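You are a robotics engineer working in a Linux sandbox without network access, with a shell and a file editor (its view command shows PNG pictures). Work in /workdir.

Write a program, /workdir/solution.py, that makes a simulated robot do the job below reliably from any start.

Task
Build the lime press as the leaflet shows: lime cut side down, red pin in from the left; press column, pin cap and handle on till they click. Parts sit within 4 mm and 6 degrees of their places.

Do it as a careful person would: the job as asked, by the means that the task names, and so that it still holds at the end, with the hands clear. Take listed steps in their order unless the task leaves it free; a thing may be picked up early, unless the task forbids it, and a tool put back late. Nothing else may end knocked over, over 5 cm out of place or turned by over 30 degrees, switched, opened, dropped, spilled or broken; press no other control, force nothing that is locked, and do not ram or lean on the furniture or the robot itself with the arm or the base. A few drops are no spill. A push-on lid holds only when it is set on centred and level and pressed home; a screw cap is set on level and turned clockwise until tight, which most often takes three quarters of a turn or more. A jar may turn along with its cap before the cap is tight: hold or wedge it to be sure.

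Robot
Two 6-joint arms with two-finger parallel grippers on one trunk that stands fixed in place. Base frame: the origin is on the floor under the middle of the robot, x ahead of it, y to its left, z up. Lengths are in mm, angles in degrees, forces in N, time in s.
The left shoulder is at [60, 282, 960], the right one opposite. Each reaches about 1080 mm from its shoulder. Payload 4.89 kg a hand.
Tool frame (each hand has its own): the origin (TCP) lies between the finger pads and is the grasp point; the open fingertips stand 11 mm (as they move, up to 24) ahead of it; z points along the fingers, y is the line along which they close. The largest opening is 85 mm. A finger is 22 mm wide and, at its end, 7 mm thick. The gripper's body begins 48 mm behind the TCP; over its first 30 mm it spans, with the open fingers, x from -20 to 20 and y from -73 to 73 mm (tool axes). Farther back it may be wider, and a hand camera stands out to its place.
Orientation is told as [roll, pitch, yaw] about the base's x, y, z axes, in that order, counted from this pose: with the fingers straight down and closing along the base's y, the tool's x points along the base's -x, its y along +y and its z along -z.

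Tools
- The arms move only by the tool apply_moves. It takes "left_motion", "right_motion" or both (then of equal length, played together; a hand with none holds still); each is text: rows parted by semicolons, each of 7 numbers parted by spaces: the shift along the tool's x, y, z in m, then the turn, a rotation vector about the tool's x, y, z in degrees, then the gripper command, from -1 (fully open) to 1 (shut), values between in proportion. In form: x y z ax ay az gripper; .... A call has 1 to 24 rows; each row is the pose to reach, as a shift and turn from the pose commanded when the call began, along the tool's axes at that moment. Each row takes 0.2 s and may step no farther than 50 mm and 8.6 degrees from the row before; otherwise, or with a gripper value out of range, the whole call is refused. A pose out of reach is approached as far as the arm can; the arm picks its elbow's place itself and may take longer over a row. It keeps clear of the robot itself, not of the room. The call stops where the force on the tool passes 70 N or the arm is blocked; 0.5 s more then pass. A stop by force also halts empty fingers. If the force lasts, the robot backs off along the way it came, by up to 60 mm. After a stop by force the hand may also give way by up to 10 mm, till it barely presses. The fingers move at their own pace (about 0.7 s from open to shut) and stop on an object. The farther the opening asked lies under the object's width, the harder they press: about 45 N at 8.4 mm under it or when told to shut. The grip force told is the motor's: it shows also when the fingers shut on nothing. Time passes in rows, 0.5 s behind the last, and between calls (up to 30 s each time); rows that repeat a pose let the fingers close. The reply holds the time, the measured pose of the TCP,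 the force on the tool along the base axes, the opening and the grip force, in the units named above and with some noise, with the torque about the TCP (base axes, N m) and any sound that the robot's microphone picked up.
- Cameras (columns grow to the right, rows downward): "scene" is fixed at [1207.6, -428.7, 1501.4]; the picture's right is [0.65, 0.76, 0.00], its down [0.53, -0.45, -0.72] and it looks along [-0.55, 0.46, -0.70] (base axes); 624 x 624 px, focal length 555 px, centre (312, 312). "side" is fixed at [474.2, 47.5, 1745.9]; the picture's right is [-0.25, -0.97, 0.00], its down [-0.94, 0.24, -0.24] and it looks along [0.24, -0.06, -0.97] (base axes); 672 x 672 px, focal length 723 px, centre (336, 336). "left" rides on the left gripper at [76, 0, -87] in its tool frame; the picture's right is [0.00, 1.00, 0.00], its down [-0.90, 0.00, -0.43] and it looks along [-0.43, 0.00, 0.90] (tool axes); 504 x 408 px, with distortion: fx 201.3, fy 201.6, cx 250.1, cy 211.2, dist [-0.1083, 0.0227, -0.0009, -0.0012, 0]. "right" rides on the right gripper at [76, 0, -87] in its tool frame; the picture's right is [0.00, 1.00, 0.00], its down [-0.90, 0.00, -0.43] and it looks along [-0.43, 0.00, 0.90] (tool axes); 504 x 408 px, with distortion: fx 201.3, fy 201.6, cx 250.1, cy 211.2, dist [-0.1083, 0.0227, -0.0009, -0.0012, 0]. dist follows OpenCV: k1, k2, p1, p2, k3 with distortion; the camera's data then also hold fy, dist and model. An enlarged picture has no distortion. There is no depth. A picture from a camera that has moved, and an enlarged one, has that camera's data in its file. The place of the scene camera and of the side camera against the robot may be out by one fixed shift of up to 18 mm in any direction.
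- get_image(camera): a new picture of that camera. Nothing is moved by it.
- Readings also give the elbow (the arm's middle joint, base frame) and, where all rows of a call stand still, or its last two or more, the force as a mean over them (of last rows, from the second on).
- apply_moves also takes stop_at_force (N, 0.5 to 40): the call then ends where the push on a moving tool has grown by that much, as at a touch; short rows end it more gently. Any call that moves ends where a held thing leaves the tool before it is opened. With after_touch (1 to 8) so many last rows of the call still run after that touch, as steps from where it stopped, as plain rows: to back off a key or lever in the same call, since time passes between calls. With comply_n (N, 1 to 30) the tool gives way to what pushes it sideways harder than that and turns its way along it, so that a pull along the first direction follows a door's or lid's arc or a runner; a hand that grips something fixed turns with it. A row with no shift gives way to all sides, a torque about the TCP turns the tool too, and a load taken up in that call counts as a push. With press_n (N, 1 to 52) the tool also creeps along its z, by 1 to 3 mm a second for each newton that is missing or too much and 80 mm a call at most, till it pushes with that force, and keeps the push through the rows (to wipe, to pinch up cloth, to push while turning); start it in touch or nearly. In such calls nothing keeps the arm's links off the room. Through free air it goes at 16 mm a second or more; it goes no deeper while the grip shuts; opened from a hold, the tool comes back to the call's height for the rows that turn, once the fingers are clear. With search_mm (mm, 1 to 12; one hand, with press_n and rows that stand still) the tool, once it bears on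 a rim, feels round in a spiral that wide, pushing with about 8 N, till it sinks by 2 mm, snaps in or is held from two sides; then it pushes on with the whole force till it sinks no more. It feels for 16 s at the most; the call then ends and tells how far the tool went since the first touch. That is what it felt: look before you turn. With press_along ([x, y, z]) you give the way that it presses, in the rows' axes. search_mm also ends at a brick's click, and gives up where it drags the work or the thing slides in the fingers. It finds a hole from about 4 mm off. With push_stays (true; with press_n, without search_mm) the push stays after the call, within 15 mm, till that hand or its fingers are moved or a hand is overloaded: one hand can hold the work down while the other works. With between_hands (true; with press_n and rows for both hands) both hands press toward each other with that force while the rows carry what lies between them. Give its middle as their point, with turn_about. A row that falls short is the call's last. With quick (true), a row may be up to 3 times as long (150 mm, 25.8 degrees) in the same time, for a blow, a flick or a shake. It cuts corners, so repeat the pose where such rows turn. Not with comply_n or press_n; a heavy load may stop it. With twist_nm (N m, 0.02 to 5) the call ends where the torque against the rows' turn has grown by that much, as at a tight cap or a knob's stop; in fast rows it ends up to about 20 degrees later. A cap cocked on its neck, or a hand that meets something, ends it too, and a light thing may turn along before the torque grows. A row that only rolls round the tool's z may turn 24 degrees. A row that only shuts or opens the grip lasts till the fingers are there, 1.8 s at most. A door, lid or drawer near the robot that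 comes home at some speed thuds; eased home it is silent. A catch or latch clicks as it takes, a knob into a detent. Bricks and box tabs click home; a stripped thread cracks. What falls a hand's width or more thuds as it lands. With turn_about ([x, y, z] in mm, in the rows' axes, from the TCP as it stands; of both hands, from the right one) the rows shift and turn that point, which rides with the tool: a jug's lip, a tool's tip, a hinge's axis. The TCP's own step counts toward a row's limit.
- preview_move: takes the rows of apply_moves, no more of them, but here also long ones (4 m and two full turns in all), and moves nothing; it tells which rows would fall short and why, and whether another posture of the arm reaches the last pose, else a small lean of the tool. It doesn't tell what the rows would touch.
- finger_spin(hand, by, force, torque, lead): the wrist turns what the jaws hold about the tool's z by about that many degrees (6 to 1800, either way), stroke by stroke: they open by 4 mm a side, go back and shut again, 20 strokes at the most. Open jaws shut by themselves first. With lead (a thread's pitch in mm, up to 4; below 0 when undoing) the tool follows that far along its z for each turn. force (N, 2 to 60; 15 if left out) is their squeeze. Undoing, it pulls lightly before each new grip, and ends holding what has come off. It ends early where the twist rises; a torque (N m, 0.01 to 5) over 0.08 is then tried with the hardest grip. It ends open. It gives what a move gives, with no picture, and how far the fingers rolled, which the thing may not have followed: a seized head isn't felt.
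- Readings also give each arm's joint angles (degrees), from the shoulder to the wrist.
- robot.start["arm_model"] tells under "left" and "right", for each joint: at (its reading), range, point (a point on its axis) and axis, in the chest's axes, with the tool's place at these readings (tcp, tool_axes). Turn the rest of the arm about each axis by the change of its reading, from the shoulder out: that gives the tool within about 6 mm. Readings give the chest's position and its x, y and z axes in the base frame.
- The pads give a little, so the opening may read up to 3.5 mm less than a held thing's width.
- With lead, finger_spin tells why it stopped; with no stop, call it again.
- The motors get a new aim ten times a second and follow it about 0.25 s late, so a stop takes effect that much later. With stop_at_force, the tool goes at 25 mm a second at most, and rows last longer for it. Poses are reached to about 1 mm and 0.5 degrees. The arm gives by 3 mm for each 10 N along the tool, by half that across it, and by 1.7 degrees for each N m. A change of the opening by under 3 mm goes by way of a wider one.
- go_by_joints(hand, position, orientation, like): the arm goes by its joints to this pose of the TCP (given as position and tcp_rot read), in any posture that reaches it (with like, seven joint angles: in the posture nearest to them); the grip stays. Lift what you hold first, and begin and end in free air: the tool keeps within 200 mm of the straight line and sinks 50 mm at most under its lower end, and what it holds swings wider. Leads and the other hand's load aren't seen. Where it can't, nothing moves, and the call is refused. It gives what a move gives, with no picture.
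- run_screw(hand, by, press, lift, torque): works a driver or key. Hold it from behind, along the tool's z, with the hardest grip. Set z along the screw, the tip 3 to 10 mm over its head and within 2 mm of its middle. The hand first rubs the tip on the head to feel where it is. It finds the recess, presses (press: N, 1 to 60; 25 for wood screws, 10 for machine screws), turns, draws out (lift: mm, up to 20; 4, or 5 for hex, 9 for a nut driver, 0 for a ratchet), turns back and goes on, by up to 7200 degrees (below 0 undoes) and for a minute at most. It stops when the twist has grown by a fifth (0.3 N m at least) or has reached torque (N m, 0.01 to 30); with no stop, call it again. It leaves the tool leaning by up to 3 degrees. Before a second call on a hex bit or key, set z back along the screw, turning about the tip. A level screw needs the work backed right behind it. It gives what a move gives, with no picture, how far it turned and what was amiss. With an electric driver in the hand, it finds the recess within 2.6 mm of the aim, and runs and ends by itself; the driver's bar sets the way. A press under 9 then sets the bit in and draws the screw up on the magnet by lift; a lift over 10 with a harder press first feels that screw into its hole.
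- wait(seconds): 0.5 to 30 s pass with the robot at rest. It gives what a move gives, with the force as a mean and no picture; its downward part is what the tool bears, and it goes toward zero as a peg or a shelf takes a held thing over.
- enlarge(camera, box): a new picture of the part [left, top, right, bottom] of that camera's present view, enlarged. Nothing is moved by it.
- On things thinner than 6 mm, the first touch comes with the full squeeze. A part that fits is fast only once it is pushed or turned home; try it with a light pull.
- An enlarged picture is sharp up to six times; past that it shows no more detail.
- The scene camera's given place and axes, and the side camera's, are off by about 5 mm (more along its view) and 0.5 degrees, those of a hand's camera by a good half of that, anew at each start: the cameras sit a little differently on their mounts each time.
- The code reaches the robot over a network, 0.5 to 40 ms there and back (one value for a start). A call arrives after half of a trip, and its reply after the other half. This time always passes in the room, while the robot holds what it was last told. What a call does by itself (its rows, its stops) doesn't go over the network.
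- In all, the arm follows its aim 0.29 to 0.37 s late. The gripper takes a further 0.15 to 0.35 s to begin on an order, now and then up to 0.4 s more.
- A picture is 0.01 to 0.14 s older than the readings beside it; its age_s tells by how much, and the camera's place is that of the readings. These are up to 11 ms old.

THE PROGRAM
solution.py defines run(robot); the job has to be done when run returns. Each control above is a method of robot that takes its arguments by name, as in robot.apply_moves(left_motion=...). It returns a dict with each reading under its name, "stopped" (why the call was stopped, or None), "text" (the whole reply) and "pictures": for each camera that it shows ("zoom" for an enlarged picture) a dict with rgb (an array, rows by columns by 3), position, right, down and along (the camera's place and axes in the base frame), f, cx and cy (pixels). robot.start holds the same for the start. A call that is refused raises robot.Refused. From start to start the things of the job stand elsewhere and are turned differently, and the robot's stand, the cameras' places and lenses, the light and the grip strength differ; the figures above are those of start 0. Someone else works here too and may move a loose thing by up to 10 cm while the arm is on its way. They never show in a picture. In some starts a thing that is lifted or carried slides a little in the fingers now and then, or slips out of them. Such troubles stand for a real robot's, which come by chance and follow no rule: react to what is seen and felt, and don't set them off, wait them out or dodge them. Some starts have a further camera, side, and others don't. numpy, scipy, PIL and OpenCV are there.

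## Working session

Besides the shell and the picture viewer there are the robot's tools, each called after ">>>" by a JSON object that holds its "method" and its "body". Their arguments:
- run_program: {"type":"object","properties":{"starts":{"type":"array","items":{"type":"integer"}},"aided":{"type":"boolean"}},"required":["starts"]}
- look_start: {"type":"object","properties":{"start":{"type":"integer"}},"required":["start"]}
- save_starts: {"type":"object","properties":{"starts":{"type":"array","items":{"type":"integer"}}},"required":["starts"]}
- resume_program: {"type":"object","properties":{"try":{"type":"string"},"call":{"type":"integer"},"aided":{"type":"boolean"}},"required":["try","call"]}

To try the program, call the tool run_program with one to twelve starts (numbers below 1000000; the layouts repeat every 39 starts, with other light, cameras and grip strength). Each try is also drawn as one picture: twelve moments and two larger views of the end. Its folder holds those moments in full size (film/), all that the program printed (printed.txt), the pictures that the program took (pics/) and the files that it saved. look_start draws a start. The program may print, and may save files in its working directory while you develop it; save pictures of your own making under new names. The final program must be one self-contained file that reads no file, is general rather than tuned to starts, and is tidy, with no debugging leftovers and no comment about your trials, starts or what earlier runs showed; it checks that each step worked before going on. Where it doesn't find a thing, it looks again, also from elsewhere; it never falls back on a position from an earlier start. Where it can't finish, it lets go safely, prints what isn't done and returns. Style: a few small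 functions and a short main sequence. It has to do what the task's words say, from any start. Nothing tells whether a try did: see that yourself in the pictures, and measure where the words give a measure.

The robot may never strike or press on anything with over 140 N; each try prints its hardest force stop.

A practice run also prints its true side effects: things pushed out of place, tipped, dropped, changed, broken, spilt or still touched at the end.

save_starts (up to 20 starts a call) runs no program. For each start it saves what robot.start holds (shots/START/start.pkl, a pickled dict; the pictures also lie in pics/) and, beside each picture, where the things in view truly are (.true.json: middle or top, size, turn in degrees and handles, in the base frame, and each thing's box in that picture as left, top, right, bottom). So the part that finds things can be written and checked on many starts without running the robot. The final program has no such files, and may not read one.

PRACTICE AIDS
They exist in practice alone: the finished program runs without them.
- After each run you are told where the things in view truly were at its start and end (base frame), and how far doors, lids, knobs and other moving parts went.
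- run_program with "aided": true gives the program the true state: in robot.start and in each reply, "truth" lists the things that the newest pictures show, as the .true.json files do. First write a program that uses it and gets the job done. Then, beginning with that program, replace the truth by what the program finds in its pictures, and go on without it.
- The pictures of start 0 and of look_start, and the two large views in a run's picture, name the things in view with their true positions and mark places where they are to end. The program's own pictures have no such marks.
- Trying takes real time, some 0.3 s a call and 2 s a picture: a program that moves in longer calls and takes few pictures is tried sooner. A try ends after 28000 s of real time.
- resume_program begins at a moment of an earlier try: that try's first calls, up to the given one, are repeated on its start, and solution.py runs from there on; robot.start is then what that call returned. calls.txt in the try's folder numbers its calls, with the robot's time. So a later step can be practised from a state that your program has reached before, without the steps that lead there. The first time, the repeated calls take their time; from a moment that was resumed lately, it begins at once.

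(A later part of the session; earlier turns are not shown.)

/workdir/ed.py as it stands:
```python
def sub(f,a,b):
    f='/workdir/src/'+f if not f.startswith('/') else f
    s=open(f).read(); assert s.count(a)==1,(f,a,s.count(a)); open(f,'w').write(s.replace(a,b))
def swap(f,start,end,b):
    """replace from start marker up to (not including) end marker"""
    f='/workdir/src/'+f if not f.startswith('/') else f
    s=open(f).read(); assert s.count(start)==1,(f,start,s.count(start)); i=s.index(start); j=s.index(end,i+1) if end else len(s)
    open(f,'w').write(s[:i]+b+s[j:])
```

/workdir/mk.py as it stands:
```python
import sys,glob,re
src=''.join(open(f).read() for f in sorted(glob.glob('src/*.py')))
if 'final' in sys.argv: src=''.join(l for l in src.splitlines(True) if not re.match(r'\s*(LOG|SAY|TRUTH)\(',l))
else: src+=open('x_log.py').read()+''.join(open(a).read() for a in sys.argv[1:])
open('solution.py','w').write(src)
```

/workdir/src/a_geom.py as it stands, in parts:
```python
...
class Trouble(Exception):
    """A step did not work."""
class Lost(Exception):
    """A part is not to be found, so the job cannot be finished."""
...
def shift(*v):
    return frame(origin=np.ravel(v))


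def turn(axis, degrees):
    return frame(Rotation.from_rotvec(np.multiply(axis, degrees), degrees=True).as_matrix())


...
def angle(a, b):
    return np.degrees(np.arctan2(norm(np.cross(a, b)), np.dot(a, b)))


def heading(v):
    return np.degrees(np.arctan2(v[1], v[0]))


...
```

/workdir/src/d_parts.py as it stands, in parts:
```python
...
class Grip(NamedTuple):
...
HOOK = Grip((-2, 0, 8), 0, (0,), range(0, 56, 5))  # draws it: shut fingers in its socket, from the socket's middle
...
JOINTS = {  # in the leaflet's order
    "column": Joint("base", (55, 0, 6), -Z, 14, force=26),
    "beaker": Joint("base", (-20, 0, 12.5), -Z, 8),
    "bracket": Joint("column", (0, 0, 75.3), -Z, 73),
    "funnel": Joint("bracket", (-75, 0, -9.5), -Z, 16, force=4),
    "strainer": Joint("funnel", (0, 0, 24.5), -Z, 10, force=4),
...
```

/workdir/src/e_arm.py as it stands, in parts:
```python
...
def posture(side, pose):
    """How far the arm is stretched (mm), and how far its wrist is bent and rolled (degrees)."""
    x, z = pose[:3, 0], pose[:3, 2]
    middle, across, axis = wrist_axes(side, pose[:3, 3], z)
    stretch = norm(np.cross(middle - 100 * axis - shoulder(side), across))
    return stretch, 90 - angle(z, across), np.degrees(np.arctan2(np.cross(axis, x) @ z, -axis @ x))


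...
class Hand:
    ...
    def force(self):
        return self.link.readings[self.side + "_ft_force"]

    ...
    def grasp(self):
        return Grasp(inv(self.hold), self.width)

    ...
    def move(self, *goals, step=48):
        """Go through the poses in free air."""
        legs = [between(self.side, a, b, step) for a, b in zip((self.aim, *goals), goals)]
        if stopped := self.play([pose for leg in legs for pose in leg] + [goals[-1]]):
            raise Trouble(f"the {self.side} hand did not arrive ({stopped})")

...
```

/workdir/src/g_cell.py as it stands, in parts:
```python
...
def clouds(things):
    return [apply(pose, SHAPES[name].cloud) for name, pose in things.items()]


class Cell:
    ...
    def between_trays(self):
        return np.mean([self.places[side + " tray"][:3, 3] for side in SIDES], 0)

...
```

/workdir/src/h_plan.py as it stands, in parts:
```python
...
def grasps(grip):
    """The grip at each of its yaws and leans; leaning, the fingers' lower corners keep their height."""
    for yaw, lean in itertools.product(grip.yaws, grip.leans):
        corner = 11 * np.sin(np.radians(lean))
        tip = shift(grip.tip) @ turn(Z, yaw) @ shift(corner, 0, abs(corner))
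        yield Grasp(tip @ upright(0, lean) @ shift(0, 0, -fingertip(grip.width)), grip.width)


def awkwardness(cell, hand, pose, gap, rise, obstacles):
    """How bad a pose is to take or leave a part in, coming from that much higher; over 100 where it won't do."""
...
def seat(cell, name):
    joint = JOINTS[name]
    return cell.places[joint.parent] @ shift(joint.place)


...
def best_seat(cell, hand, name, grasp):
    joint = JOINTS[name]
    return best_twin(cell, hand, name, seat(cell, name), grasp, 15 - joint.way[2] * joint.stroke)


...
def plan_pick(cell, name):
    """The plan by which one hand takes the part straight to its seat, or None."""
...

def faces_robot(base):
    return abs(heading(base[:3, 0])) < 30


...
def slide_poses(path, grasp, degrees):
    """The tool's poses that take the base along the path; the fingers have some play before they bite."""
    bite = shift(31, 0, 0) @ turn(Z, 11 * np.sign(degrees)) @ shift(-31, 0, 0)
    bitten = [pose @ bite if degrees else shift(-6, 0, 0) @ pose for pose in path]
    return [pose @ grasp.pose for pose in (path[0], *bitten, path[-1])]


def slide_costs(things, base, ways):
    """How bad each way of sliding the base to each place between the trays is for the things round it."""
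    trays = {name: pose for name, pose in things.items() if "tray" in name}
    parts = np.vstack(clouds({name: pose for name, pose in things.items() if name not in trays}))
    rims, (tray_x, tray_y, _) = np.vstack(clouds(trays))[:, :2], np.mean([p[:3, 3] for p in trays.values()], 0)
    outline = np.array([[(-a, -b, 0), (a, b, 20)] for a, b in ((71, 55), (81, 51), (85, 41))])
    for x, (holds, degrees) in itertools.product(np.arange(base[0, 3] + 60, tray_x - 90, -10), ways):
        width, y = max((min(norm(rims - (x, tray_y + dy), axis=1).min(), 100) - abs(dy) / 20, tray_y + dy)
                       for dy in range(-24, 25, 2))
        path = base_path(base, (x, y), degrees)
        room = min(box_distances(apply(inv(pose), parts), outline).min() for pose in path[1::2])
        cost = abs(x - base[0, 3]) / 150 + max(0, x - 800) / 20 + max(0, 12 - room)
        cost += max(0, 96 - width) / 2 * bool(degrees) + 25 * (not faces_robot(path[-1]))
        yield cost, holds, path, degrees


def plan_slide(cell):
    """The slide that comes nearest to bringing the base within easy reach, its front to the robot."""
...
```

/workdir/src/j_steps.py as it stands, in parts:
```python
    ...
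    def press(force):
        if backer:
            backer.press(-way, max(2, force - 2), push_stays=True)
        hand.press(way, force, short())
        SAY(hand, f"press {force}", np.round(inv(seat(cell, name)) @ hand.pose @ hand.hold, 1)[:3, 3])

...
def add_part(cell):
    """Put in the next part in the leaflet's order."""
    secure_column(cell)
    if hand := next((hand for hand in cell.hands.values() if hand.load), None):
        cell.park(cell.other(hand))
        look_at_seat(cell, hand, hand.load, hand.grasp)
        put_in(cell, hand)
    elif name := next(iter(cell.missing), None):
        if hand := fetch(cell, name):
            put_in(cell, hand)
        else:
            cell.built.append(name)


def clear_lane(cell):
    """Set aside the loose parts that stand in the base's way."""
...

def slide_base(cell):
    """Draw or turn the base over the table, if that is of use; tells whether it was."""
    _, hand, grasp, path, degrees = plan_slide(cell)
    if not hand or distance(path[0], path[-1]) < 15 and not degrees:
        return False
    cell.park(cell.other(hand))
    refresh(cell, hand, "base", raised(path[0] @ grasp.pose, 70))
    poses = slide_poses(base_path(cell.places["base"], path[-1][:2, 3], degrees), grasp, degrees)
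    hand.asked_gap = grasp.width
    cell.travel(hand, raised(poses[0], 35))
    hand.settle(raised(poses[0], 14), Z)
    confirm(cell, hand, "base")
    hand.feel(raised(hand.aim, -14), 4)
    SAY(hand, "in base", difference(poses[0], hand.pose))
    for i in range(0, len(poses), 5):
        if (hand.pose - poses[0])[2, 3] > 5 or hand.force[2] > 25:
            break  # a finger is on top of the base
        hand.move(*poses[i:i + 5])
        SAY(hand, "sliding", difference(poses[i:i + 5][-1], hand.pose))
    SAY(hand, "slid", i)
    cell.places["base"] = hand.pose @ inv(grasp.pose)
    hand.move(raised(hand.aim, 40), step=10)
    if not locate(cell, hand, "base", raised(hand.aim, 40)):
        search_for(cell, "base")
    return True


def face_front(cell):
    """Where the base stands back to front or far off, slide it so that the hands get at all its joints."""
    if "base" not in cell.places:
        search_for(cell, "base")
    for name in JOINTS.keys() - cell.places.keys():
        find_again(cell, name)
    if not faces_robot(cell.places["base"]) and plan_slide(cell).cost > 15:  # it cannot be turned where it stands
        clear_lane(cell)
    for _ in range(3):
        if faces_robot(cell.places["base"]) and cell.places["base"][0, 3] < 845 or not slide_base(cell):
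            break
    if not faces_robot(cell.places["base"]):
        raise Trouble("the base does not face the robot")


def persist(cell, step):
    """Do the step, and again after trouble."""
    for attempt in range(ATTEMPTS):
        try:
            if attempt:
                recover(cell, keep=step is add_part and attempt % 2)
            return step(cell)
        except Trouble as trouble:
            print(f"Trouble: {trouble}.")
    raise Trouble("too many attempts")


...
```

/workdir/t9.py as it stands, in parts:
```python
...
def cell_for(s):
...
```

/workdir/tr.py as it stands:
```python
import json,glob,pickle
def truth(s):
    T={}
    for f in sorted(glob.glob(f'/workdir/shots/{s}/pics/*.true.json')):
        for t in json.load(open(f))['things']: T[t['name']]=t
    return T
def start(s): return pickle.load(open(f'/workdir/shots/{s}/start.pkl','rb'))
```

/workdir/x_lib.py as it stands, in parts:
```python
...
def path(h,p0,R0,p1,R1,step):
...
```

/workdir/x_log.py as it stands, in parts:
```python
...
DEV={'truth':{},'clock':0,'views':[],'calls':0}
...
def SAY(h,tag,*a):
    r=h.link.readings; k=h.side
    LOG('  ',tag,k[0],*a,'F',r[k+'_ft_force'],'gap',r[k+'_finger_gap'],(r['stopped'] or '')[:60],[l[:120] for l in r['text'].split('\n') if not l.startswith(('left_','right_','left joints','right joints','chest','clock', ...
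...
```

```bash
cd /workdir && cat src/i_look.py src/f_find.py
```

```text
# ---------------------------------------------------------------- looking

SURE = 0.3  # the agreement from which a fit is believed


def survey(cell):
    """Wide views of the table; each survey looks from other places than the one before."""
    ahead, outward = [(0, 190), (40, 290), (-40, 130)][cell.surveys % 3]
    cell.surveys += 1
    views = []
    for x, lean in ((520, 0), (650, 8), (780, 20)):
        for hand in cell.hands.values():
            eye = np.array([x + ahead, outward * SIDES[hand.side], 1150])
            cell.travel(hand, cell.vantage(hand, shift(eye - (upright(0, lean) @ CAMERA)[:3, 3]) @ upright(0, lean)))
        for hand, part in itertools.product(cell.hands.values(), ([0, 15, 309, 265], [195, 15, 504, 265])):
            views.append(cell.view(hand, hand.enlarge(part)))
    for hand in cell.hands.values():
        cell.park(hand)
    return views


def search_area(cell, name):
    """The ranges of x and y in which to look for the thing, and the heights on which it may stand."""
    if "base" not in cell.places:
        return ((400, 1100), (-300, 300)), [cell.table] if cell.table else range(680, 821, 20)
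    x, y, z = cell.places["base"][:3, 3]
    if name == "leaflet":
        return ((x + 80, x + 400), (y - 150, y + 150)), [z]
    if "tray" in name:
        return ((x - 200, x + 200), sorted(y + SIDES[name.split()[0]] * np.array([100, 350]))), [z]
    x, y, _ = cell.between_trays()
    return ((x - 165, x + 280), (y - 520, y + 520)), [z + (5 if name in IN_TRAYS else 2.5)]


def search_for(cell, name, views=()):
    """Find the thing on the table, in these views or else in new ones; tells the views that showed it."""
    cell.places.pop(name, None)
    for fresh in (not views, True, True):
        views = survey(cell) if fresh else views
        pose = find(name, views, *search_area(cell, name), cell.places)
        if pose is not None:
            cell.places[name] = pose
            TRUTH(cell, name)
            return views
    raise Trouble(f"the {name} is nowhere to be seen")


def views_round(cell, spot, points, name):
    """Views of the points from all round that spot, by both hands."""
    views = []
    for hand in cell.hands.values():
        side = SIDES[hand.side]
        cell.park(cell.other(hand))
        aim = np.array([min(spot[0] - 30, 740), side * max(side * spot[1] + 50, -100), cell.table])
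        for yaw, lean in ((0, 25), (-90, 20), (0, -15), (90, 20), (130, 0)):
            camera = upright(side * yaw, lean) @ CAMERA @ turn(X, 12)
            pose = shift(aim - 290 * camera[:3, 2] - camera[:3, 3]) @ upright(side * yaw, lean)
            cell.travel(hand, cell.vantage(hand, raised(pose, max(0, cell.table + 205 - pose[2, 3]))))
            views.append(cell.view(hand, hand.picture(points), name))
    return views


def calibrate(cell):
    """Look at the base from all round, to learn how the cameras sit on the hands and how high the table is."""
    base = cell.places["base"]
    views = views_round(cell, base[:3, 3], apply(base, SHAPES["base"].points), "base")
    reaches = (14, 12, 10, 8, 6, 4, 3, 2, 1.5, 1, 1, 0.7, 0.7, 0.7)
    base, = fit_together([SHAPES["base"]], [base], [(10, 10, 15, 0, 0, 5)], [views], reaches, SIDES)
    LOG("calibrated", cell.mounts, [round(agreement(SHAPES["base"], base, [v]), 2) for v in views])
    if min(agreement(SHAPES["base"], base, [v for v in views if v.camera == side]) for side in SIDES) < 0.4:
        raise Trouble("the cameras' views of the base do not agree")
    cell.places["base"], cell.table = base, base[2, 3]
    TRUTH(cell, "base")


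def learn_wood(cell, views):
    """See what colour each camera gives the wood, where the table is bare beyond the trays."""
    for side, sign in SIDES.items():
        ground = cell.places["base"][:3, 3] + (50, 400 * sign, 0) + lattice(X, Y, 80, 10)[None]
        tints = [sample(v.tints(), v.project(ground))[v.covers(v.project(ground))] for v in views if v.camera == side]
        cell.woods[side] = tuple(np.median(np.vstack(tints), 0)[:2])
    LOG("wood", np.array(list(cell.woods.values())).ravel().round(2).tolist())


def find_wall(cell, views):
    """The y at which the table ends on the right, against the wall."""
    x, y, z = cell.places["right tray"][:3, 3]
    grid = np.stack(np.meshgrid(x + np.arange(-120, 121, 4), y - np.arange(200, 600, 4), [z]), -1)[:, :, 0]
    wood = colour_map(views, "wood", grid, grid.reshape(-1, 3), []).mean(1)
    return grid[np.flatnonzero(wood > 0.4 * wood.max())[-1], 0, 1]


def find_everything(cell):
    views = search_for(cell, "base")
    cell.table = cell.places["base"][2, 3]
    learn_wood(cell, views)
    views = search_for(cell, "leaflet", views)
    calibrate(cell)
    for name in list(LOOKS)[1:]:
        views = search_for(cell, name, views)
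    cell.hands["right"].wall = find_wall(cell, views)
    LOG("wall", cell.hands["right"].wall)


def in_joint(cell, name, views):
    """The best fit of the part, a little askew, on its way into its seat."""
    tilts = [seat(cell, name) @ nudge((0, 0, 0, a, b, 0)) for a in range(-18, 19, 6) for b in range(-18, 19, 6)]
    shifts = np.outer(np.arange(0, JOINTS[name].stroke + 6, 3), -way_in(cell, name))
    return search(SHAPES[name], tilts, views, shifts, 3, leeway(name, 4, 8))


def study(cell, name, pose):
    """Look from all round for the part, however it lies: widely round that pose, and closely if doubt remains."""
    shape = SHAPES[name]
    for reach in (150, 20 + shape.size / 4):
        middle = apply(pose, shape.middle)
        views = views_round(cell, middle, middle + (reach + shape.size / 3) * np.array([X, -X, Y, -Y, Z / 2]), name)
        spot = np.r_[middle[:2], cell.table]
        guesses = [pose, find(name, views, [(v - reach, v + reach) for v in spot[:2]], [cell.table + 2.5], cell.places)]
        guesses += [in_joint(cell, name, views)] if JOINTS[name].parent in cell.built else []
        pose = find_fallen(name, views, spot, reach, cell.places, [guess for guess in guesses if guess is not None])
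        support = agreement(shape, pose, views)
        LOG("studied", name, apply(pose, shape.middle), "up", pose[2, :3], round(support, 2))
        if support < SURE / 2 or support > 1.5 * SURE and name not in (*TELLTALES, "lime"):
            break
    if support > SURE:
        cell.places[name] = pose
        TRUTH(cell, name)
    return support > SURE


def find_again(cell, name):
    """Find a part that has fallen or been moved: round where it was, or else wherever its colour shows."""
    if study(cell, name, cell.last_seen[name]):
        return
    area, (floor,) = search_area(cell, name)
    for _ in range(2):
        for _, poses in itertools.islice(candidates(name, survey(cell), area, floor, cell.places), 2):
            if study(cell, name, poses[0]):
                return
        for other in JOINTS.keys() & cell.places.keys() - set(cell.built):
            if LOOKS[other].colour == LOOKS[name].colour:  # the one may have been taken for the other
                cell.lose(other)
    raise Lost(f"the {name} is nowhere to be seen")


def hover(cell, name, pose, least=45):
    """That pose of the tool, raised till the fingertips are well over the part."""
    top = apply(cell.places[name], SHAPES[name].points)[:, 2].max()
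    return raised(pose, max(least, top + 40 - pose[2, 3]))


def accept(cell, name, pose, views):
    """Take the pose as the thing's place if each view bears it out; else the thing counts as lost."""
    support = [agreement(SHAPES[name], pose, [view]) for view in views]
    LOG("  seen", name, difference(cell.places[name], pose), np.round(support, 2))
    if np.mean(support) > SURE and min(support) > SURE / 2:
        cell.places[name] = pose
        TRUTH(cell, name)
        return True
    cell.lose(name)
    return False


def locate(cell, hand, name, pose):
    """Look closely at a loose thing from round that pose of the hand; tells whether it is there."""
    views, known = cell.two_views(hand, name, pose), cell.places[name]
    spot = (*apply(known, LOOKS[name].heart)[:2], apply(known, SHAPES[name].points)[:, 2].min())
    rests = [] if name in cell.last_seen else resting(name)
    guesses = [known] + [shift(spot) @ turn(Z, heading(known[:3, 0])) @ rest for rest in rests]
    found = search(SHAPES[name], guesses, views, lattice(X, Y, 10, 2), 2, leeway(name, 4, 4))
    return accept(cell, name, found, views)


def confirm(cell, hand, name):
    """A last look before the fingers go down: the thing has to be where it was seen."""
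    shape, known, views = SHAPES[name], cell.places[name], [cell.look(hand, name)]
    found = search(shape, [known], views, lattice(X, Y, 16, 2), 2, leeway(name, (2, 2, 0.3), 0.3))
    LOG("  confirm", name, difference(known, found), round(agreement(shape, found, views), 2))
    if distance(found, known) > 3 or agreement(shape, found, views) < 0.6 * SURE:
        cell.lose(name)
        raise Trouble(f"the {name} is no longer where it was")


def relocate_press(cell, before):
    """Find the base anew; what is built on it has gone along."""
    cell.places = before
    old = before["base"]
    parts = {name: inv(old) @ cell.places.pop(name) for name in cell.built}
    try:
        search_for(cell, "base")
    finally:
        cell.places.update({name: cell.places.get("base", old) @ place for name, place in parts.items()})


def refresh(cell, hand, name, pose):
    """Look at a part of the press from round that pose of the hand, to have its place as this hand sees it."""
    views, before = cell.two_views(hand, name, pose), dict(cell.places)
    spread = leeway(name, 1.5, np.array([0.2, 3 if name == "lever" else 0.2, 1]))
    if not accept(cell, name, fit(SHAPES[name], before[name], views, spread), views):
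        relocate_press(cell, before)
        raise Trouble(f"the {name} was not where it had been")


def pinch_point(hand):
    """The tool's axes, set in the middle of where the pads touch the load."""
    points = apply(hand.hold, SHAPES[hand.load].cloud)
    points = points[(abs(points[:, 0]) < 13) & (points[:, 2] < fingertip(hand.gap) + 2)]
    if not len(points):
        raise Trouble(f"the {hand.load} has slid out from between the pads")
    return hand.pose @ shift(points[abs(points[:, 1]) > abs(points[:, 1]).max() - 1.5].mean(0) * (1, 0, 1))


def gauge(cell, hand):
    """See how the load sits in the hand that has just taken it."""
    shape, tool, views = SHAPES[hand.load], hand.pose, [cell.look(hand, hand.load)]
    shifts = lattice(tool[:3, 0], tool[:3, 1], 1.5, 0.5)
    held = search(shape, [tool @ hand.hold], views, shifts, 1, leeway(hand.load, 0.7, 0.5))
    LOG("  gauged", hand.load, difference(tool, held @ inv(hand.hold)), round(agreement(shape, held, views), 2))
    hand.hold, hand.imprint = inv(tool) @ held, Imprint(shape, held, views[0])


def regauge(cell, hand):
    """See whether the load has slid or swung in the hand since."""
    name, shape, pads = hand.load, hand.imprint, pinch_point(hand)
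    views, held = [cell.look(hand, name)], hand.pose @ hand.hold
    kept = fit(shape, held, views, leeway(name, 0.5, 0.5), (1.5, 1, 0.7, 0.7))
    swing = name != "lime"  # whose outline does not show a tilt
    swung = [pads @ turn(Y, a) @ inv(pads) @ held for a in range(-24 * swing, 24 * swing + 1, 3)]
    slid = search(shape, swung, views, np.outer(np.arange(-40, 11), Z), 1.5, leeway(name, 1, 2 * swing))
    support = [agreement(shape, pose, views) for pose in (kept, slid)]
    LOG("  held", name, *[difference(pads, pose @ inv(held) @ pads) for pose in (kept, slid)], np.round(support, 2))
    if max(support) < 0.8 * SURE:
        raise Trouble(f"the {name} is not seen in the hand")
    hand.hold = inv(hand.pose) @ (slid if support[1] > support[0] + 0.06 else kept)


# ---------------------------------------------------------------- finding things

class Looks(NamedTuple):
    colour: str
    heart: tuple  # a point in the midst of that colour
    extent: tuple  # how far the colour goes from there, along the thing's x and y
    headings: range  # in which it may stand, as far as they look different


ANY, HALF, ROUND = range(0, 360, 10), range(-90, 90, 10), range(1)
LOOKS = {
    "base": Looks("green", (0, 0, 14), (85, 55), ANY),
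    "leaflet": Looks("paper", (-72, 0, 0), (26, 212), range(-36, 37, 3)),
    "left tray": Looks("beige", (0, 0, 5), (130, 100), range(0, 360, 6)),
    "right tray": Looks("beige", (0, 0, 5), (130, 100), range(-90, 90, 6)),
    "bracket": Looks("green", (-44, 0, 9), (65, 32), ANY),
    "lever": Looks("green", (-47, 0, -3), (58, 22), ANY),
    "lime": Looks("green", (0, 0, 12), (22, 22), ROUND),
    "funnel": Looks("yellow", (0, 0, 20), (30, 30), ROUND),
    "pin": Looks("red", (0, 7, 0), (11, 8), ANY),
    "handle": Looks("brown", (-35, 0, 0), (36, 12), HALF),
    "beaker": Looks("grey", (0, 0, 30), (25, 25), ROUND),
    "strainer": Looks("grey", (0, 0, 10), (26, 26), ROUND),
    "column": Looks("grey", (0, 0, 138), (15, 15), HALF),
    "cap": Looks("black", (0, -8, 0), (11, 9), HALF),
}
GRAIN = 4
FINGER_TRIANGLES = 96


def resting(name):
    """The poses in which the thing may rest, with its heart over the origin."""
    looks, points = LOOKS[name], SHAPES[name].points
    poses = [turn(Z, a) for a in looks.headings]
    if name == "funnel":
        poses += [turn(Z, a) @ turn(Y, 30) for a in range(0, 360, 30)]
    return [shift(*-apply(pose, looks.heart)[:2], -apply(pose, points)[:, 2].min()) @ pose for pose in poses]


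def silhouette(view, points):
    hull = cv2.convexHull(view.project(points).clip(-9999, 9999).astype(np.int32))
    return cv2.fillConvexPoly(np.zeros(view.rgb.shape[:2], np.uint8), hull, 1)


def colour_map(views, colour, grid, ground, claimed, doubt=0):
    """For each point of the grid, the share of the views that show the colour there.

    Only what shows in front of the ground counts; on the fingers or the claimed things it counts by the doubt.
    """
    total, count = 0, 0.3
    for view in views:
        taken = np.max([silhouette(view, p) for p in [*claimed, *view.screens[:FINGER_TRIANGLES]]], 0)
        free = silhouette(view, ground) > cv2.dilate(taken, np.ones((7, 7)))
        pixels = view.project(grid)
        weight = sample(free.astype(np.float32), pixels) * view.covers(pixels)
        total += sample(view.coloured(colour), pixels) * np.maximum(weight, doubt * view.covers(pixels))
        count += np.maximum(0.7 * weight + 0.3 * view.covers(pixels), np.sign(doubt) * view.covers(pixels))
    return total / count


def colour_marks(name):
    """Points on the thing that show its colour."""
    cloud, looks = SHAPES[name].cloud, LOOKS[name]
    return cloud[(abs(cloud - looks.heart) < (*looks.extent, 25)).all(1)]


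def lookalikes(name, known):
    """The points of each known thing that shows this thing's colour."""
    return [apply(pose, SHAPES[other].points) for other, pose in known.items()
            if other == "leaflet" or LOOKS[other].colour == LOOKS[name].colour]


def stencil(marks):
    """Weights that add up a map under the marks and take off some of what lies round them."""
    cells = np.round(marks[:, :2] / GRAIN).astype(int)
    half = abs(cells).max() + 7
    under = np.zeros((2 * half + 1,) * 2, np.float32)
    under[tuple((cells + half).T)] = 1
    under = cv2.morphologyEx(under, cv2.MORPH_CLOSE, np.ones((5, 5)))
    around = cv2.dilate(under, np.ones((9, 9))) - cv2.dilate(under, np.ones((3, 3)))
    return under / under.sum() - 0.7 * around / around.sum()


def candidates(name, views, area, floor, known):
    """The likeliest places of the thing by its colour, each as a score and a few poses, the best one first."""
    looks, poses, claimed = LOOKS[name], resting(name), lookalikes(name, known)
    marks, size = colour_marks(name), norm(looks.extent)
    axes = [np.arange(low - size - 16, high + size + 16, GRAIN) for low, high in area]
    spots = np.stack(np.meshgrid(*axes, [floor], indexing="ij"), -1)[:, :, 0]
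    ground = np.vstack([spots[3::4, ::4], spots[3::4, ::4] + (100, 0, 0)]).reshape(-1, 3)
    shown = colour_map(views, looks.colour, spots + Z * apply(poses[0], looks.heart)[2], ground, claimed)
    scores = np.array([cv2.filter2D(shown.astype(np.float32), -1, stencil(apply(pose, marks))) for pose in poses])
    within = ((spots[..., :2] > np.min(area, 1)) & (spots[..., :2] < np.max(area, 1))).all(2)
    spots, scores = spots[within], scores[:, within]
    enough = max(0.07, scores.max() * (0.8 if size > 60 else 0.3))
    for _ in range(5):
        near = norm(spots - spots[scores.max(0).argmax()], axis=1) < max(25, size)
        best = scores[:, near].max(1)
        if best.max() > enough:
            likely = np.argsort(-best)[:(best > 0.75 * best.max()).sum()]
            yield best.max(), [shift(spots[near][scores[i, near].argmax()]) @ poses[i] for i in likely]
        scores[:, near] = 0


def find(name, views, area, floors, known):
    """Where in the area (ranges of x and y), at about one of these heights, the views show the thing, or None."""
    shape, found = SHAPES[name], []
    places = sorted((c for floor in floors for c in candidates(name, views, area, floor, known)), key=lambda c: -c[0])
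    if name == "leaflet":  # its print is all edges, so its colour has to do
        return next((guesses[0] for colour, guesses in places if colour > 0.3), None)
    spread = leeway(name, (8, 8, 1), np.array([10, 10, 0]) if name == "funnel" else 8 * Z)
    for colour, guesses in places[:5]:
        heart = apply(guesses[0], LOOKS[name].heart)
        near = sorted((v for v in views if v.covers(v.project(heart), 10)), key=lambda v: norm(v.pose[:3, 3] - heart))
        if near and colour > 1.5 * max((score for score, _ in found), default=0) ** 2:
            pose = search(shape, guesses, near[:5], lattice(X, Y, 12, 3), 3, spread)
            found.append((agreement(shape, pose, near[:5], 2) * colour ** 0.5, pose))
    score, pose = max(found, key=lambda pair: pair[0], default=(0, None))
    LOG("find", name, [(round(float(f[0]), 2), round(float(c[0]), 2)) for f, c in zip(found, places)])
    return pose if score > 0.14 else None


def attitudes(name):
    """The ways in which a fallen part may lie, some 15 degrees apart, with its middle at the origin."""
    axis = ROUND_ABOUT.get(name, Z if name == "column" else X)
    level = frame(Rotation.align_vectors([X], [axis])[0].as_matrix()) @ shift(-SHAPES[name].middle)
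    pitches, rolls = range(-45, 46, 15), range(0, 360, 30)
    if name in ROUND_ABOUT or name == "column":
        pitches, rolls = range(-90, 91, 15), (0,) if name in ROUND_ABOUT else (0, 90)
    return [turn(Z, yaw) @ turn(Y, pitch) @ turn(X, roll) @ level for pitch in pitches for roll in rolls
            for yaw in np.linspace(0, 360, int(24 * np.cos(np.radians(pitch))) + 1, endpoint=False)]


def end_for_end(name, pose):
    return pose @ shift(SHAPES[name].middle) @ turn(np.roll(ROUND_ABOUT[name], 1), 180) @ shift(-SHAPES[name].middle)


def right_way_round(name, pose, views):
    """The pose, turned end for end if the views speak for that."""
    if name not in TELLTALES:
        return pose
    turned, (telltales, least) = fit(SHAPES[name], end_for_end(name, pose), views, leeway(name, 1, 1)), TELLTALES[name]
    return max(pose, turned, key=lambda option: (edge_support(telltales, option, views, 0.7) - least).sum())


class ColourVolume:
    """How much the views show a thing's colour at each point over the table, within reach of a spot on it."""

    def __init__(self, name, views, spot, reach, known):
        size, marks = SHAPES[name].size, colour_marks(name)
        self.grain, self.marks, rim = 3 if size < 55 else 4, marks[::len(marks) // 60 + 1], size / 2 + 10
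        axes = [np.arange(-reach - rim, reach + rim, self.grain)] * 2 + [np.arange(-rim, 150 + rim, self.grain)]
        grid = np.stack(np.meshgrid(*axes, indexing="ij"), -1)
        points = spot + grid.reshape(len(grid), -1, 3)
        ground = points[::4, ::7].reshape(-1, 3)
        shown = colour_map(views, LOOKS[name].colour, points, ground, lookalikes(name, known), doubt=0.45)
        shown = np.where(grid[..., 2] < -self.grain, -2, shown.reshape(grid.shape[:3]))
        within = (norm(grid[..., :2], axis=3) < reach) & (abs(grid[..., 2] - 77) < 73)
        likely = np.argsort(-(gaussian_filter(shown.clip(0), 0.15 * size / self.grain) * within).ravel())[:6000]
        self.origin, self.shown, self.middles = points[0, 0], shown.ravel(), points.reshape(-1, 3)[likely]
        self.strides = np.array([shown[0].size, shown[0, 0].size, 1])

    def scores(self, pose, shifts=np.zeros((1, 3))):
        """For each shift of the pose, how much of the thing shows its colour there."""
        marks = apply(pose, self.marks) - self.origin
        cells = [np.round(points / self.grain).astype(int) @ self.strides for points in (marks, shifts)]
        return self.shown.take(np.add.outer(*cells), mode="clip").mean(0).clip(0)


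def find_fallen(name, views, spot, reach, known, guesses):
    """The pose, however it lies, that the views show the part in: within reach of the spot, or near a guess."""
    shape, colours = SHAPES[name], ColourVolume(name, views, spot, reach, known)
    shifts, likely = colours.middles - colours.middles[0], []
    poses = [shift(colours.middles[0]) @ attitude for attitude in attitudes(name)]
    for pose in sorted(poses, key=lambda pose: -colours.scores(pose, shifts).max())[:200]:
        colour = colours.scores(pose, shifts)
        best = np.argsort(-colour)[:300]
        first, near = shift(shifts[best[0]]) @ pose, shifts[best] - shifts[best[0]]
        scores = edge_scores(shape, first, views[::2], near, colours.grain) * colour[best] ** 0.5
        likely.append((scores.max(), shift(shifts[best[scores.argmax()]]) @ pose))

    def merit(pose):
        over_table = apply(pose, shape.points)[:, 2].min() > spot[2] - 4
        return over_table * agreement(shape, pose, views, 1.5) ** 2 * (0.1 + colours.scores(pose)[0])

    def best_fits(poses, views, keep):
        fits = [fit(shape, pose, views, leeway(name, 6, 15), (6, 5, 4, 3, 3, 2, 2, 1.5, 1, 1)) for pose in poses]
        return sorted(fits, key=merit, reverse=True)[:keep]

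    poses = best_fits(guesses + [pose for _, pose in sorted(likely, key=lambda pair: -pair[0])[:12]], views[1::2], 4)
    if name in ROUND_ABOUT:
        along = np.outer(np.arange(-18, 19, 2), poses[0][:3, :3] @ ROUND_ABOUT[name])
        poses.append(search(shape, [end_for_end(name, poses[0])], views, along, 2, leeway(name, 4, 8)))
    return right_way_round(name, best_fits(poses, views, 1)[0], views)
```

```bash
cd /workdir && python3 mk.py && cat > /tmp/b.py <<'EOF'
from t9 import *
for x in (963,980,1000,1020,1050):
    c=cell_for(27); c.places['base'][0,3]=x; c.places['base'][1,3]=-16
    base=c.places['base']; askew=heading(base[:3,0])
    things = {name: pose for name, pose in c.places.items() if name != "base"}
    obstacles=np.vstack(clouds(things))
    socket = shift(JOINTS["column"].place[0], 0, 0) @ turn(Z, -90 * round(askew / 90))
    print(x,'askew',round(askew), 'trays',c.between_trays().round())
    for lean in range(30,71,5):
        g=next(grasps(HOOK._replace(leans=(lean,)))); p=base@socket@g.pose
        print('  ',lean,[(round(posture(h.side,p)[0]),round(posture(h.side,p)[1]),round(awkwardness(c,h,p,0,30,obstacles),1)) for h in c.hands.values()])
print({n:p[:3,3].round().tolist() for n,p in c.places.items()})
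EOF
PYTHONPATH=.:$PYTHONPATH python3 /tmp/b.py; ls runs | tail -14; grep -n "base" runs/043_start183/log.txt | head -40
```

```text
963 askew 13 trays [862. -35. 740.]
   30 [(846, 16, inf), (820, -2, inf)]
   35 [(836, 19, inf), (807, -2, inf)]
   40 [(829, 21, inf), (796, -2, np.float64(8.0))]
   45 [(823, 24, inf), (788, -3, np.float64(9.2))]
   50 [(820, 27, inf), (782, -3, np.float64(117.7))]
   55 [(820, 29, inf), (779, -3, np.float64(133.9))]
   60 [(823, 31, inf), (779, -3, np.float64(168.6))]
   65 [(829, 33, inf), (782, -4, np.float64(246.3))]
   70 [(837, 35, inf), (788, -4, np.float64(309.0))]
980 askew 13 trays [862. -35. 740.]
   30 [(861, 16, inf), (836, -2, inf)]
   35 [(851, 19, inf), (822, -2, inf)]
   40 [(844, 21, inf), (812, -2, inf)]
   45 [(838, 24, inf), (803, -2, inf)]
   50 [(835, 26, inf), (798, -3, inf)]
   55 [(835, 29, inf), (795, -3, np.float64(135.7))]
   60 [(837, 31, inf), (795, -3, np.float64(159.2))]
   65 [(843, 33, inf), (797, -3, inf)]
   70 [(851, 35, inf), (803, -4, inf)]
1000 askew 13 trays [862. -35. 740.]
   30 [(879, 16, inf), (854, -1, inf)]
   35 [(869, 18, inf), (841, -2, inf)]
   40 [(861, 21, inf), (830, -2, inf)]
   45 [(856, 24, inf), (822, -2, inf)]
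   50 [(853, 26, inf), (816, -2, inf)]
   55 [(852, 28, inf), (813, -3, inf)]
   60 [(855, 31, inf), (813, -3, inf)]
   65 [(860, 32, inf), (815, -3, inf)]
   70 [(868, 34, inf), (821, -3, inf)]
1020 askew 13 trays [862. -35. 740.]
   30 [(897, 15, inf), (872, -1, inf)]
   35 [(887, 18, inf), (859, -2, inf)]
   40 [(879, 21, inf), (848, -2, inf)]
   45 [(873, 23, inf), (840, -2, inf)]
   50 [(870, 26, inf), (834, -2, inf)]
   55 [(870, 28, inf), (831, -2, inf)]
   60 [(872, 30, inf), (831, -2, inf)]
   65 [(877, 32, inf), (833, -3, inf)]
   70 [(885, 34, inf), (838, -3, inf)]
1050 askew 13 trays [862. -35. 740.]
   30 [(924, 15, inf), (900, -1, inf)]
   35 [(914, 18, inf), (887, -1, inf)]
   40 [(906, 20, inf), (876, -1, inf)]
   45 [(900, 23, inf), (867, -2, inf)]
   50 [(897, 25, inf), (862, -2, inf)]
   55 [(896, 28, inf), (858, -2, inf)]
   60 [(898, 30, inf), (858, -2, inf)]
   65 [(903, 31, inf), (860, -2, inf)]
   70 [(911, 33, inf), (865, -2, inf)]
{'base': [1050.0, -16.0, 740.0], 'column': [884.0, 92.0, 745.0], 'beaker': [896.0, -379.0, 740.0], 'bracket': [858.0, 200.0, 745.0], 'funnel': [801.0, 13.0, 740.0], 'strainer': [741.0, -94.0, 740.0], 'lime': [932.0, -267.0, 745.0], 'lever': [958.0, -175.0, 764.0], 'pin': [802.0, 125.0, 756.0], 'cap': [773.0, -177.0, 756.0], 'handle': [837.0, -235.0, 757.0], 'left tray': [862.0, 160.0, 740.0], 'right tray': [862.0, -230.0, 740.0]}
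042_start5
042_start8
043_start157
043_start159
043_start167
043_start168
043_start175
043_start178
043_start183
043_start186
043_start187
043_start188
043_start190
043_start28
1:  25 find base [(0.61, 0.85), (0.32, 0.79), (0.19, 0.7), (0.13, 0.63), (0.17, 0.58)]
2:  25      vs truth base [0.4 0.9 5.2] 0 tilt 0
6:  81      vs truth base [-0.6 -0.2  0.1] 0 tilt 0
34: 115   seen base [ 1.4  0.  -0.7 -0.   0.   0.1] [0.65 0.62]
35: 115      vs truth base [ 0.7  0.1 -0.5] 0 tilt 0
36: 120   confirm base [12.7  9.   0.  -0.   0.  -0. ] 0.17
37:Trouble: the base is no longer where it was.
38: 153 find base [(0.66, 0.83)]
39: 153      vs truth base [-0.3 -0.4 -0.2] 0 tilt 0
41: 168   seen base [ 1.3  0.2 -0.4 -0.   0.   0.1] [0.66 0.61]
42: 168      vs truth base [ 0.9  0.1 -0.5] 0 tilt 0
43: 172   confirm base [-0.1  0.3  0.1 -0.   0.1 -0. ] 0.66
44: 174    in base r [-0.5  0.  -0.4  0.  -0.1  0.2] F [-0.2, 0.1, -0.8] gap 0.0   #80
46: 185   seen base [ 4.4  7.5 -0.1  3.  -0.2  0.4] [0.20 0.06]
47: 211 find base [(0.69, 0.9)]
48: 211      vs truth base [-0.5 -0.4 -0. ] 0 tilt 0
```

```bash
cd /workdir && grep -n "HOOK" -A1 old/src8/*.py | head -20; grep -n "def plan_slide" -A18 old/src8/h_plan.py; grep -n "def slide_poses" -A8 old/src8/h_plan.py; cat x_log.py; cat mk.py; cat ed.py; python3 - <<'EOF'
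import tr
for s in range(39):
    T=tr.truth(s)
    b=[v for k,v in T.items() if 'base' in k][0]
    print(s, b.get('position') or b, end=' | ') if s==0 else None
EOF
```

```text
old/src8/d_parts.py:96:HOOK = Grip((-12, 0, 13), 0, (0,), range(20, 41, 10))  # draws it: shut fingers in its round hollow, from that middle
old/src8/d_parts.py-97-SOFT_GAPS = {"lime": 37.5}
--
old/src8/h_plan.py:217:    ways.append(([Grasp(shift(-20, 0, 0) @ turn(Z, -askew) @ pose, width) for pose, width, _ in grasps(HOOK)], 0))
old/src8/h_plan.py-218-    for cost, holds, path, degrees in sorted(slide_costs(things, base, ways), key=lambda option: option[0]):
211:def plan_slide(cell):
212-    """The slide that comes nearest to bringing the base within easy reach, its front to the robot."""
213-    base, best = cell.places["base"], Slide(50)
214-    things = {name: pose for name, pose in cell.places.items() if name != "base"}
215-    askew, obstacles = heading(base[:3, 0]), np.vstack(clouds(things))
216-    ways = [(list(grasps(grip)), sense * (-sense * askew % 360)) for sense, grip in WRENCHES.items()]
217-    ways.append(([Grasp(shift(-20, 0, 0) @ turn(Z, -askew) @ pose, width) for pose, width, _ in grasps(HOOK)], 0))
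218-    for cost, holds, path, degrees in sorted(slide_costs(things, base, ways), key=lambda option: option[0]):
219-        for hand, grasp in itertools.product(cell.hands.values(), holds):
220-            poses = slide_poses(path[::4] + path[-1:], grasp, degrees)
221-            if cost < best.cost and abs(np.diff([posture(hand.side, pose)[2] for pose in poses])).max() < 90:
222-                strain = max(awkwardness(cell, hand, pose, grasp.width, 30, obstacles) for pose in poses)
223-                if cost + strain / 2 < best.cost:
224-                    best = Slide(cost + strain / 2, hand, grasp, path, degrees)
225-    LOG("slide", round(best.cost, 1), best.hand and (best.hand.side, best.grasp.width, (best.path[-1] - base)[:2, 3], round(best.degrees)))
226-    return best
227-
228-
229-def lane(cell):
189:def slide_poses(path, grasp, degrees):
190-    """The tool's poses that take the base along the path; a wrench has some play before it bites."""
191-    bite = shift(31, 0, 0) @ turn(Z, 11 * np.sign(degrees)) @ shift(-31, 0, 0)
192-    return [path[0] @ grasp.pose] + [pose @ bite @ grasp.pose for pose in path] + [path[-1] @ grasp.pose]
193-
194-
195-def slide_costs(things, base, ways):
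196-    """How bad each way of sliding the base to each place between the trays is for the things round it."""
197-    trays = {name: pose for name, pose in things.items() if "tray" in name}


# ---- development hooks
import pickle, time, traceback
np.set_printoptions(precision=1,suppress=True,linewidth=200)
NAMES={'base':'press base','column':'press column','beaker':'juice beaker','bracket':'ring bracket','funnel':'press funnel','strainer':'press strainer','lime':'key lime half','lever':'press lever','pin':'pivot pin','cap':'pin cap','handle':'lever handle','left tray':'left press parts tray','right tray':'right press parts tray','leaflet':'lime press leaflet'}
TMAX=1900
DEV={'truth':{},'clock':0,'views':[],'calls':0}
def LOG(*a): print('%4.0f'%DEV['clock'],*[('['+' '.join('%.2f'%v for v in x)+']') if isinstance(x,np.ndarray) and len(x)==2 else x for x in a])
def SAY(h,tag,*a):
    r=h.link.readings; k=h.side
    LOG('  ',tag,k[0],*a,'F',r[k+'_ft_force'],'gap',r[k+'_finger_gap'],(r['stopped'] or '')[:60],[l[:120] for l in r['text'].split('\n') if not l.startswith(('left_','right_','left joints','right joints','chest','clock','stopped in'))] or '','#%d'%DEV['calls'])
def TRUTH(cell,name):
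    t=DEV['truth'].get(NAMES[name])
    if t:
        p=cell.places[name]; pts=SHAPES[name].points; c=apply(p,(pts.min(0)+pts.max(0))/2); per=180 if name in('column','right tray','cap','handle') else 360
        a=(heading(p[:3,0] if name not in('pin','cap') else -np.cross(Z,p[:3,1]))-t['yaw']-(-90 if name in('pin','cap') else 90)+per/2)%per-per/2
        LOG('     vs truth',name,c-t['centre'],'' if LOOKS[name].headings==ROUND else round(a),'tilt',t['tilt'])
class Spy:
    def __init__(s,r): s.r=r; s.start=r.start; s.Refused=r.Refused
    def __getattr__(s,n):
        def call(**k):
            out=getattr(s.r,n)(**k); DEV['calls']+=1; DEV['clock']=out.get('clock',DEV['clock']); DEV['truth'].update({t['name']:t for t in out.get('truth',[])})
            if DEV['clock']>TMAX: raise RuntimeError('dev time cap')
            if n=='apply_moves':
                for l in out['text'].split('\n'):
                    if l.startswith('heard') and l!='heard: snap': LOG('   !',l,'#%d'%DEV['calls'])
                if out['stopped'] and 'left the tool' in out['stopped']:
                    side='left' if '(left' in out['stopped'] else 'right'
                    LOG('   ! DROP at',out[side+'_position'],out[side+'_finger_gap'])
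                    if DEV['truth']:
                        old=dict(DEV['truth']); s.r.wait(seconds=2); DEV['calls']+=2
                        for t in s.r.get_image(camera='scene').get('truth',[]):
                            DEV['truth'][t['name']]=t; o=old.get(t['name'])
                            if not o or norm(np.subtract(o['centre'],t['centre']))>1.5 or abs(o['tilt']-t['tilt'])>2: LOG('   ! now',t['name'],t['centre'],'yaw',t['yaw'],'tilt',t['tilt'],'was',o and o['centre'])
                if out['stopped'] and 'as much as was asked' not in out['stopped']: LOG('   !',out['stopped'][:200],'#%d'%DEV['calls'])
            return out
        return call
_view=Cell.view
def _logged_view(self,hand,picture,name=None):
    DEV['views'].append(dict(side=hand.side,name=name,pic={**picture,'rgb':cv2.imencode('.jpg',picture['rgb'][...,::-1],[1,97])[1]},things=self.things(),load=hand.load,woods=dict(self.woods),mounts={k:v.copy() for k,v in self.mounts.items()},hands={k:(h.pose,h.gap) for k,h in self.hands.items()},clock=DEV['clock'],call=DEV['calls'],truth=dict(DEV['truth'])))
    return _view(self,hand,picture,name)
Cell.view=_logged_view
_run=run
def run(robot):
    import sys,io
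    out=sys.stdout; f=open('log.txt','w')
    class Tee:
        def write(s,t):
            f.write(t); f.flush()
            if sys._getframe(1).f_code.co_name!='LOG': out.write(t)
        def flush(s): pass
    sys.stdout=Tee()
    try: _run(Spy(robot))
    except Exception: print(traceback.format_exc()[-1200:])
    finally:
        print('clock %.0f cpu %.0f'%(DEV['clock'],time.process_time())); sys.stdout=out; pickle.dump(DEV['views'],open('views.pkl','wb'))
import sys,glob,re
src=''.join(open(f).read() for f in sorted(glob.glob('src/*.py')))
if 'final' in sys.argv: src=''.join(l for l in src.splitlines(True) if not re.match(r'\s*(LOG|SAY|TRUTH)\(',l))
else: src+=open('x_log.py').read()+''.join(open(a).read() for a in sys.argv[1:])
open('solution.py','w').write(src)
def sub(f,a,b):
    f='/workdir/src/'+f if not f.startswith('/') else f
    s=open(f).read(); assert s.count(a)==1,(f,a,s.count(a)); open(f,'w').write(s.replace(a,b))
def swap(f,start,end,b):
    """replace from start marker up to (not including) end marker"""
    f='/workdir/src/'+f if not f.startswith('/') else f
    s=open(f).read(); assert s.count(start)==1,(f,start,s.count(start)); i=s.index(start); j=s.index(end,i+1) if end else len(s)
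    open(f,'w').write(s[:i]+b+s[j:])
0 {'name': 'press base', 'centre': [803.0, 11.0, 749.0], 'size': [110.0, 170.0, 18.0], 'yaw': -101.0, 'tilt': 0, 'foot_top_z': [740.0, 757.0], 'box': [260, 223, 341, 341]} | 
```

```bash
cd /workdir && cat > /tmp/p.py <<'EOF'
from ed import *
swap('d_parts.py','HOOK = Grip(','SOFT_GAPS','''HOOK = Grip((-12, 0, 13), 0, (0,), range(20, 51, 5))  # draws it: shut fingers pressed into its round hollow
''')
swap('h_plan.py','    socket = shift(JOINTS','    for cost, holds','''    hollow = shift(JOINTS["beaker"].place[0], 0, 0) @ turn(Z, -askew)
    ways.append(([grasp._replace(pose=hollow @ grasp.pose) for grasp in grasps(HOOK)], 0))
''')
sub('h_plan.py','shift(-6, 0, 0) @ pose for pose in path]','shift(-10, 0, 0) @ pose for pose in path]')
swap('j_steps.py','    for i in range(0, len(poses), 5):','    cell.places["base"] = hand.pose','''    drag(hand, poses, degrees)
''')
sub('j_steps.py','def slide_base(cell):','''def drag(hand, poses, degrees):
    """Take the base along these poses of the tool, for as long as the fingers stay down in it."""
    for stretch in np.array_split(poses, len(poses) // (5 if degrees else 1) or 1):
        if (hand.pose - poses[0])[2, 3] > 5 or hand.force[2] > 30:
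            break
        if degrees:
            hand.move(*stretch)
        else:
            hand.press(-Z, 18, aside=(stretch[0] - hand.aim)[:3, 3] * (1, 1, 0))
        SAY(hand, "sliding", (hand.pose - stretch[-1])[:3, 3])


def slide_base(cell):''')
EOF
python3 - < /tmp/p.py; cat > x_front.py <<'EOF'


def add_part(cell):
    t=DEV['truth'].get('press base'); print('base now',cell.places['base'][:3,3].round(),round(heading(cell.places['base'][:3,0]))); raise Lost('experiment ends')
EOF
python3 mk.py && PYTHONPATH=.:$PYTHONPATH python3 - <<'EOF'
from t9 import *
import re
print([(s,int(cell_for(s).places['base'][0,3])) for s in range(39) if cell_for(s).places['base'][0,3]>845])
for x in (963,980,1000,1020,1040,1060):
    c=cell_for(27); c.places['base'][0,3]=x; c.places['base'][1,3]=-16
    s=plan_slide(c)
    print(x, s.hand and f"SLIDE {s.cost:.1f} {s.hand.side[0]} lean {angle((s.path[0]@s.grasp.pose)[:3,2],-Z):.0f} {(s.path[-1]-s.path[0])[:2,3].round()}")
EOF
cat dev.py | head -20
```

```text
[(3, 874), (4, 893), (5, 858), (8, 849), (12, 889), (19, 851), (27, 963), (33, 851)]
963 SLIDE 7.9 r lean 25 [-30. -19.]
980 SLIDE 8.3 r lean 30 [-50. -19.]
1000 SLIDE 9.1 r lean 30 [-70. -19.]
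1020 SLIDE 10.2 r lean 35 [-90. -19.]
1040 SLIDE 14.6 r lean 40 [-30. -19.]
1060 None
import glob, json, pickle, os
from PIL import Image
def load_src(names=None):
    G=globals()
    for f in sorted(glob.glob('/workdir/src/*.py')):
        if names is None or os.path.basename(f)[0] in names: exec(compile(open(f).read(),f,'exec'),G)
LOG=print
load_src()
np.set_printoptions(precision=2,suppress=True,linewidth=160)
def pic(path):
    p=json.load(open(path[:-4]+'.json')); p['rgb']=np.array(Image.open(path).convert('RGB')); return p
def draw(view,items,k=2,crop=None):
    im=cv2.resize(view.rgb,None,fx=k,fy=k,interpolation=cv2.INTER_CUBIC)
    allp=[]
    for shape,pose in items:
        _,px,_=view.outline(shape,pose); allp.append(px)
        for u in (px+.5)*k-.5: cv2.circle(im,(int(round(u[0]*8)),int(round(u[1]*8))),8,(255,0,255),-1,cv2.LINE_AA,3)
    im=Image.fromarray(im)
    if crop is not None and len(np.vstack(allp)):
        a=np.vstack(allp)*k; im=im.crop((*(a.min(0)-crop).astype(int),*(a.max(0)+crop).astype(int)))
```

```bash
cd /workdir && cat > /tmp/a.py <<'EOF'
from t9 import *
def far(a):
    x,y,yaw=a
    c=cell_for(27); c.places['base']=shift(x,y,740)@turn(Z,yaw); out='%d %d %d'%a
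    for n in JOINTS:
        p=plan_pick(c,n)
        if p: b=best_seat(c,p.hand,n,p.grasp); out+=f' {n[:3]} {p.hand.side[0]}{angle((b[1]@p.grasp.pose)[:3,2],-Z):2.0f} {b[0]:<2.0f}'
        else: out+=' '+n.upper()
        c.places[n]=seat(c,n)
    return out
from multiprocessing import Pool
for o in Pool(2).imap(far,[(x,-35,yaw) for x in (900,920,933,950,963) for yaw in (13,-13,0)]): print(o)
EOF
PYTHONPATH=.:$PYTHONPATH python3 /tmp/a.py
```

```text
900 -35 13 col r30 3  bea r20 1  bra l40 7  fun r10 1  str r10 1  lim r10 2  lev r20 2  pin l31 4  cap r40 5  han r 0 0 
900 -35 -13 col r30 3  bea r20 1  bra l40 5  fun r10 1  str r10 1  lim r10 2  lev r20 3  pin l40 6  cap r31 3  han r10 0 
900 -35 0 col r30 3  bea r20 1  bra l40 5  fun r10 1  str r10 1  lim r10 2  lev r20 3  pin l40 5  cap r31 4  han r10 0 
920 -35 13 col r30 4  bea r20 1  bra r40 4  fun r20 1  str r20 1  lim r20 2  lev r20 4  pin l40 5  cap r40 6  han r10 0 
920 -35 -13 col r30 5  bea r20 1  bra l40 6  fun r20 1  str r20 1  lim r20 2  lev r30 4  pin l51 8  cap r31 3  han r15 1 
920 -35 0 col r30 4  bea r20 1  bra l40 7  fun r20 1  str r20 1  lim r20 2  lev r30 3  pin l40 5  cap r40 5  han r10 0 
933 -35 13 col r30 5  bea r20 1  bra r40 5  fun r20 1  str r20 1  lim r20 2  lev r30 3  pin l40 5  cap r40 7  han r10 0 
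933 -35 -13 col r40 6  bea r20 1  bra r40 6  fun r20 1  str r20 1  lim r20 2  lev r30 5  pin l51 9  cap r31 4  han r15 1 
933 -35 0 col r30 6  bea r20 1  bra r40 5  fun r20 1  str r20 1  lim r20 2  lev r30 4  pin l40 6  cap r40 5  han r10 0 
950 -35 13 col r40 6  bea r20 2  bra r40 6  fun r20 2  str r20 2  lim r20 3  lev r30 5  pin l40 6  cap r51 8  han r10 1 
950 -35 -13 col r40 8  bea r20 2  bra r50 10 fun r20 2  str r20 2  lim r20 3  lev r40 5  pin l51 10 cap r40 4  han r18 1 
950 -35 0 col r40 6  bea r20 2  bra r40 6  fun r20 2  str r20 2  lim r20 3  lev r30 5  pin l51 8  cap r40 6  han r18 1 
963 -35 13 col r40 7  bea r20 2  bra r40 7  fun r20 3  str r20 3  lim r20 4  lev r30 6  pin l40 7  cap r51 9  han r18 1 
963 -35 -13 COLUMN bea r20 3  bra r50 11 fun r20 3  str r20 3  lim r20 4  lev r40 6  pin l51 12 cap r40 5  han r18 1 
963 -35 0 col r40 8  bea r20 2  BRACKET fun r20 3  str r20 3  lim r20 4  lev r40 5  pin l51 9  cap r40 7  han r18 1 
```

```bash
cd /workdir && cat > /tmp/p.py <<'EOF'
from ed import *
sub('h_plan.py','''def faces_robot(base):
    return abs(heading(base[:3, 0])) < 30
''','''def workable(base, farthest=945):
    """Whether the base faces the robot and stands near enough for the hands to get at all its joints."""
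    return abs(heading(base[:3, 0])) < 30 and base[0, 3] < farthest
''')
sub('h_plan.py','25 * (not faces_robot(path[-1]))','25 * (not workable(path[-1]))')
swap('j_steps.py','    if not faces_robot(cell.places["base"]) and plan_slide','def persist','''    if not workable(cell.places["base"]) and plan_slide(cell).cost > 15:  # something is in its way
        clear_lane(cell)
    for _ in range(3):
        if workable(cell.places["base"], 845) or not slide_base(cell):
            break
    if not workable(cell.places["base"]):
        raise Trouble("the hands do not get at the base as it stands")


''')
sub('j_steps.py','''    elif name := next(iter(cell.missing), None):
''','''    elif cell.built == ["base"] and not workable(cell.places["base"]):
        face_front(cell)
    elif name := next(iter(cell.missing), None):
''')
EOF
python3 - < /tmp/p.py; grep -n faces_robot src/*.py; python3 mk.py x_front.py && python3 -c "import solution"
```

```text
(no output)
```

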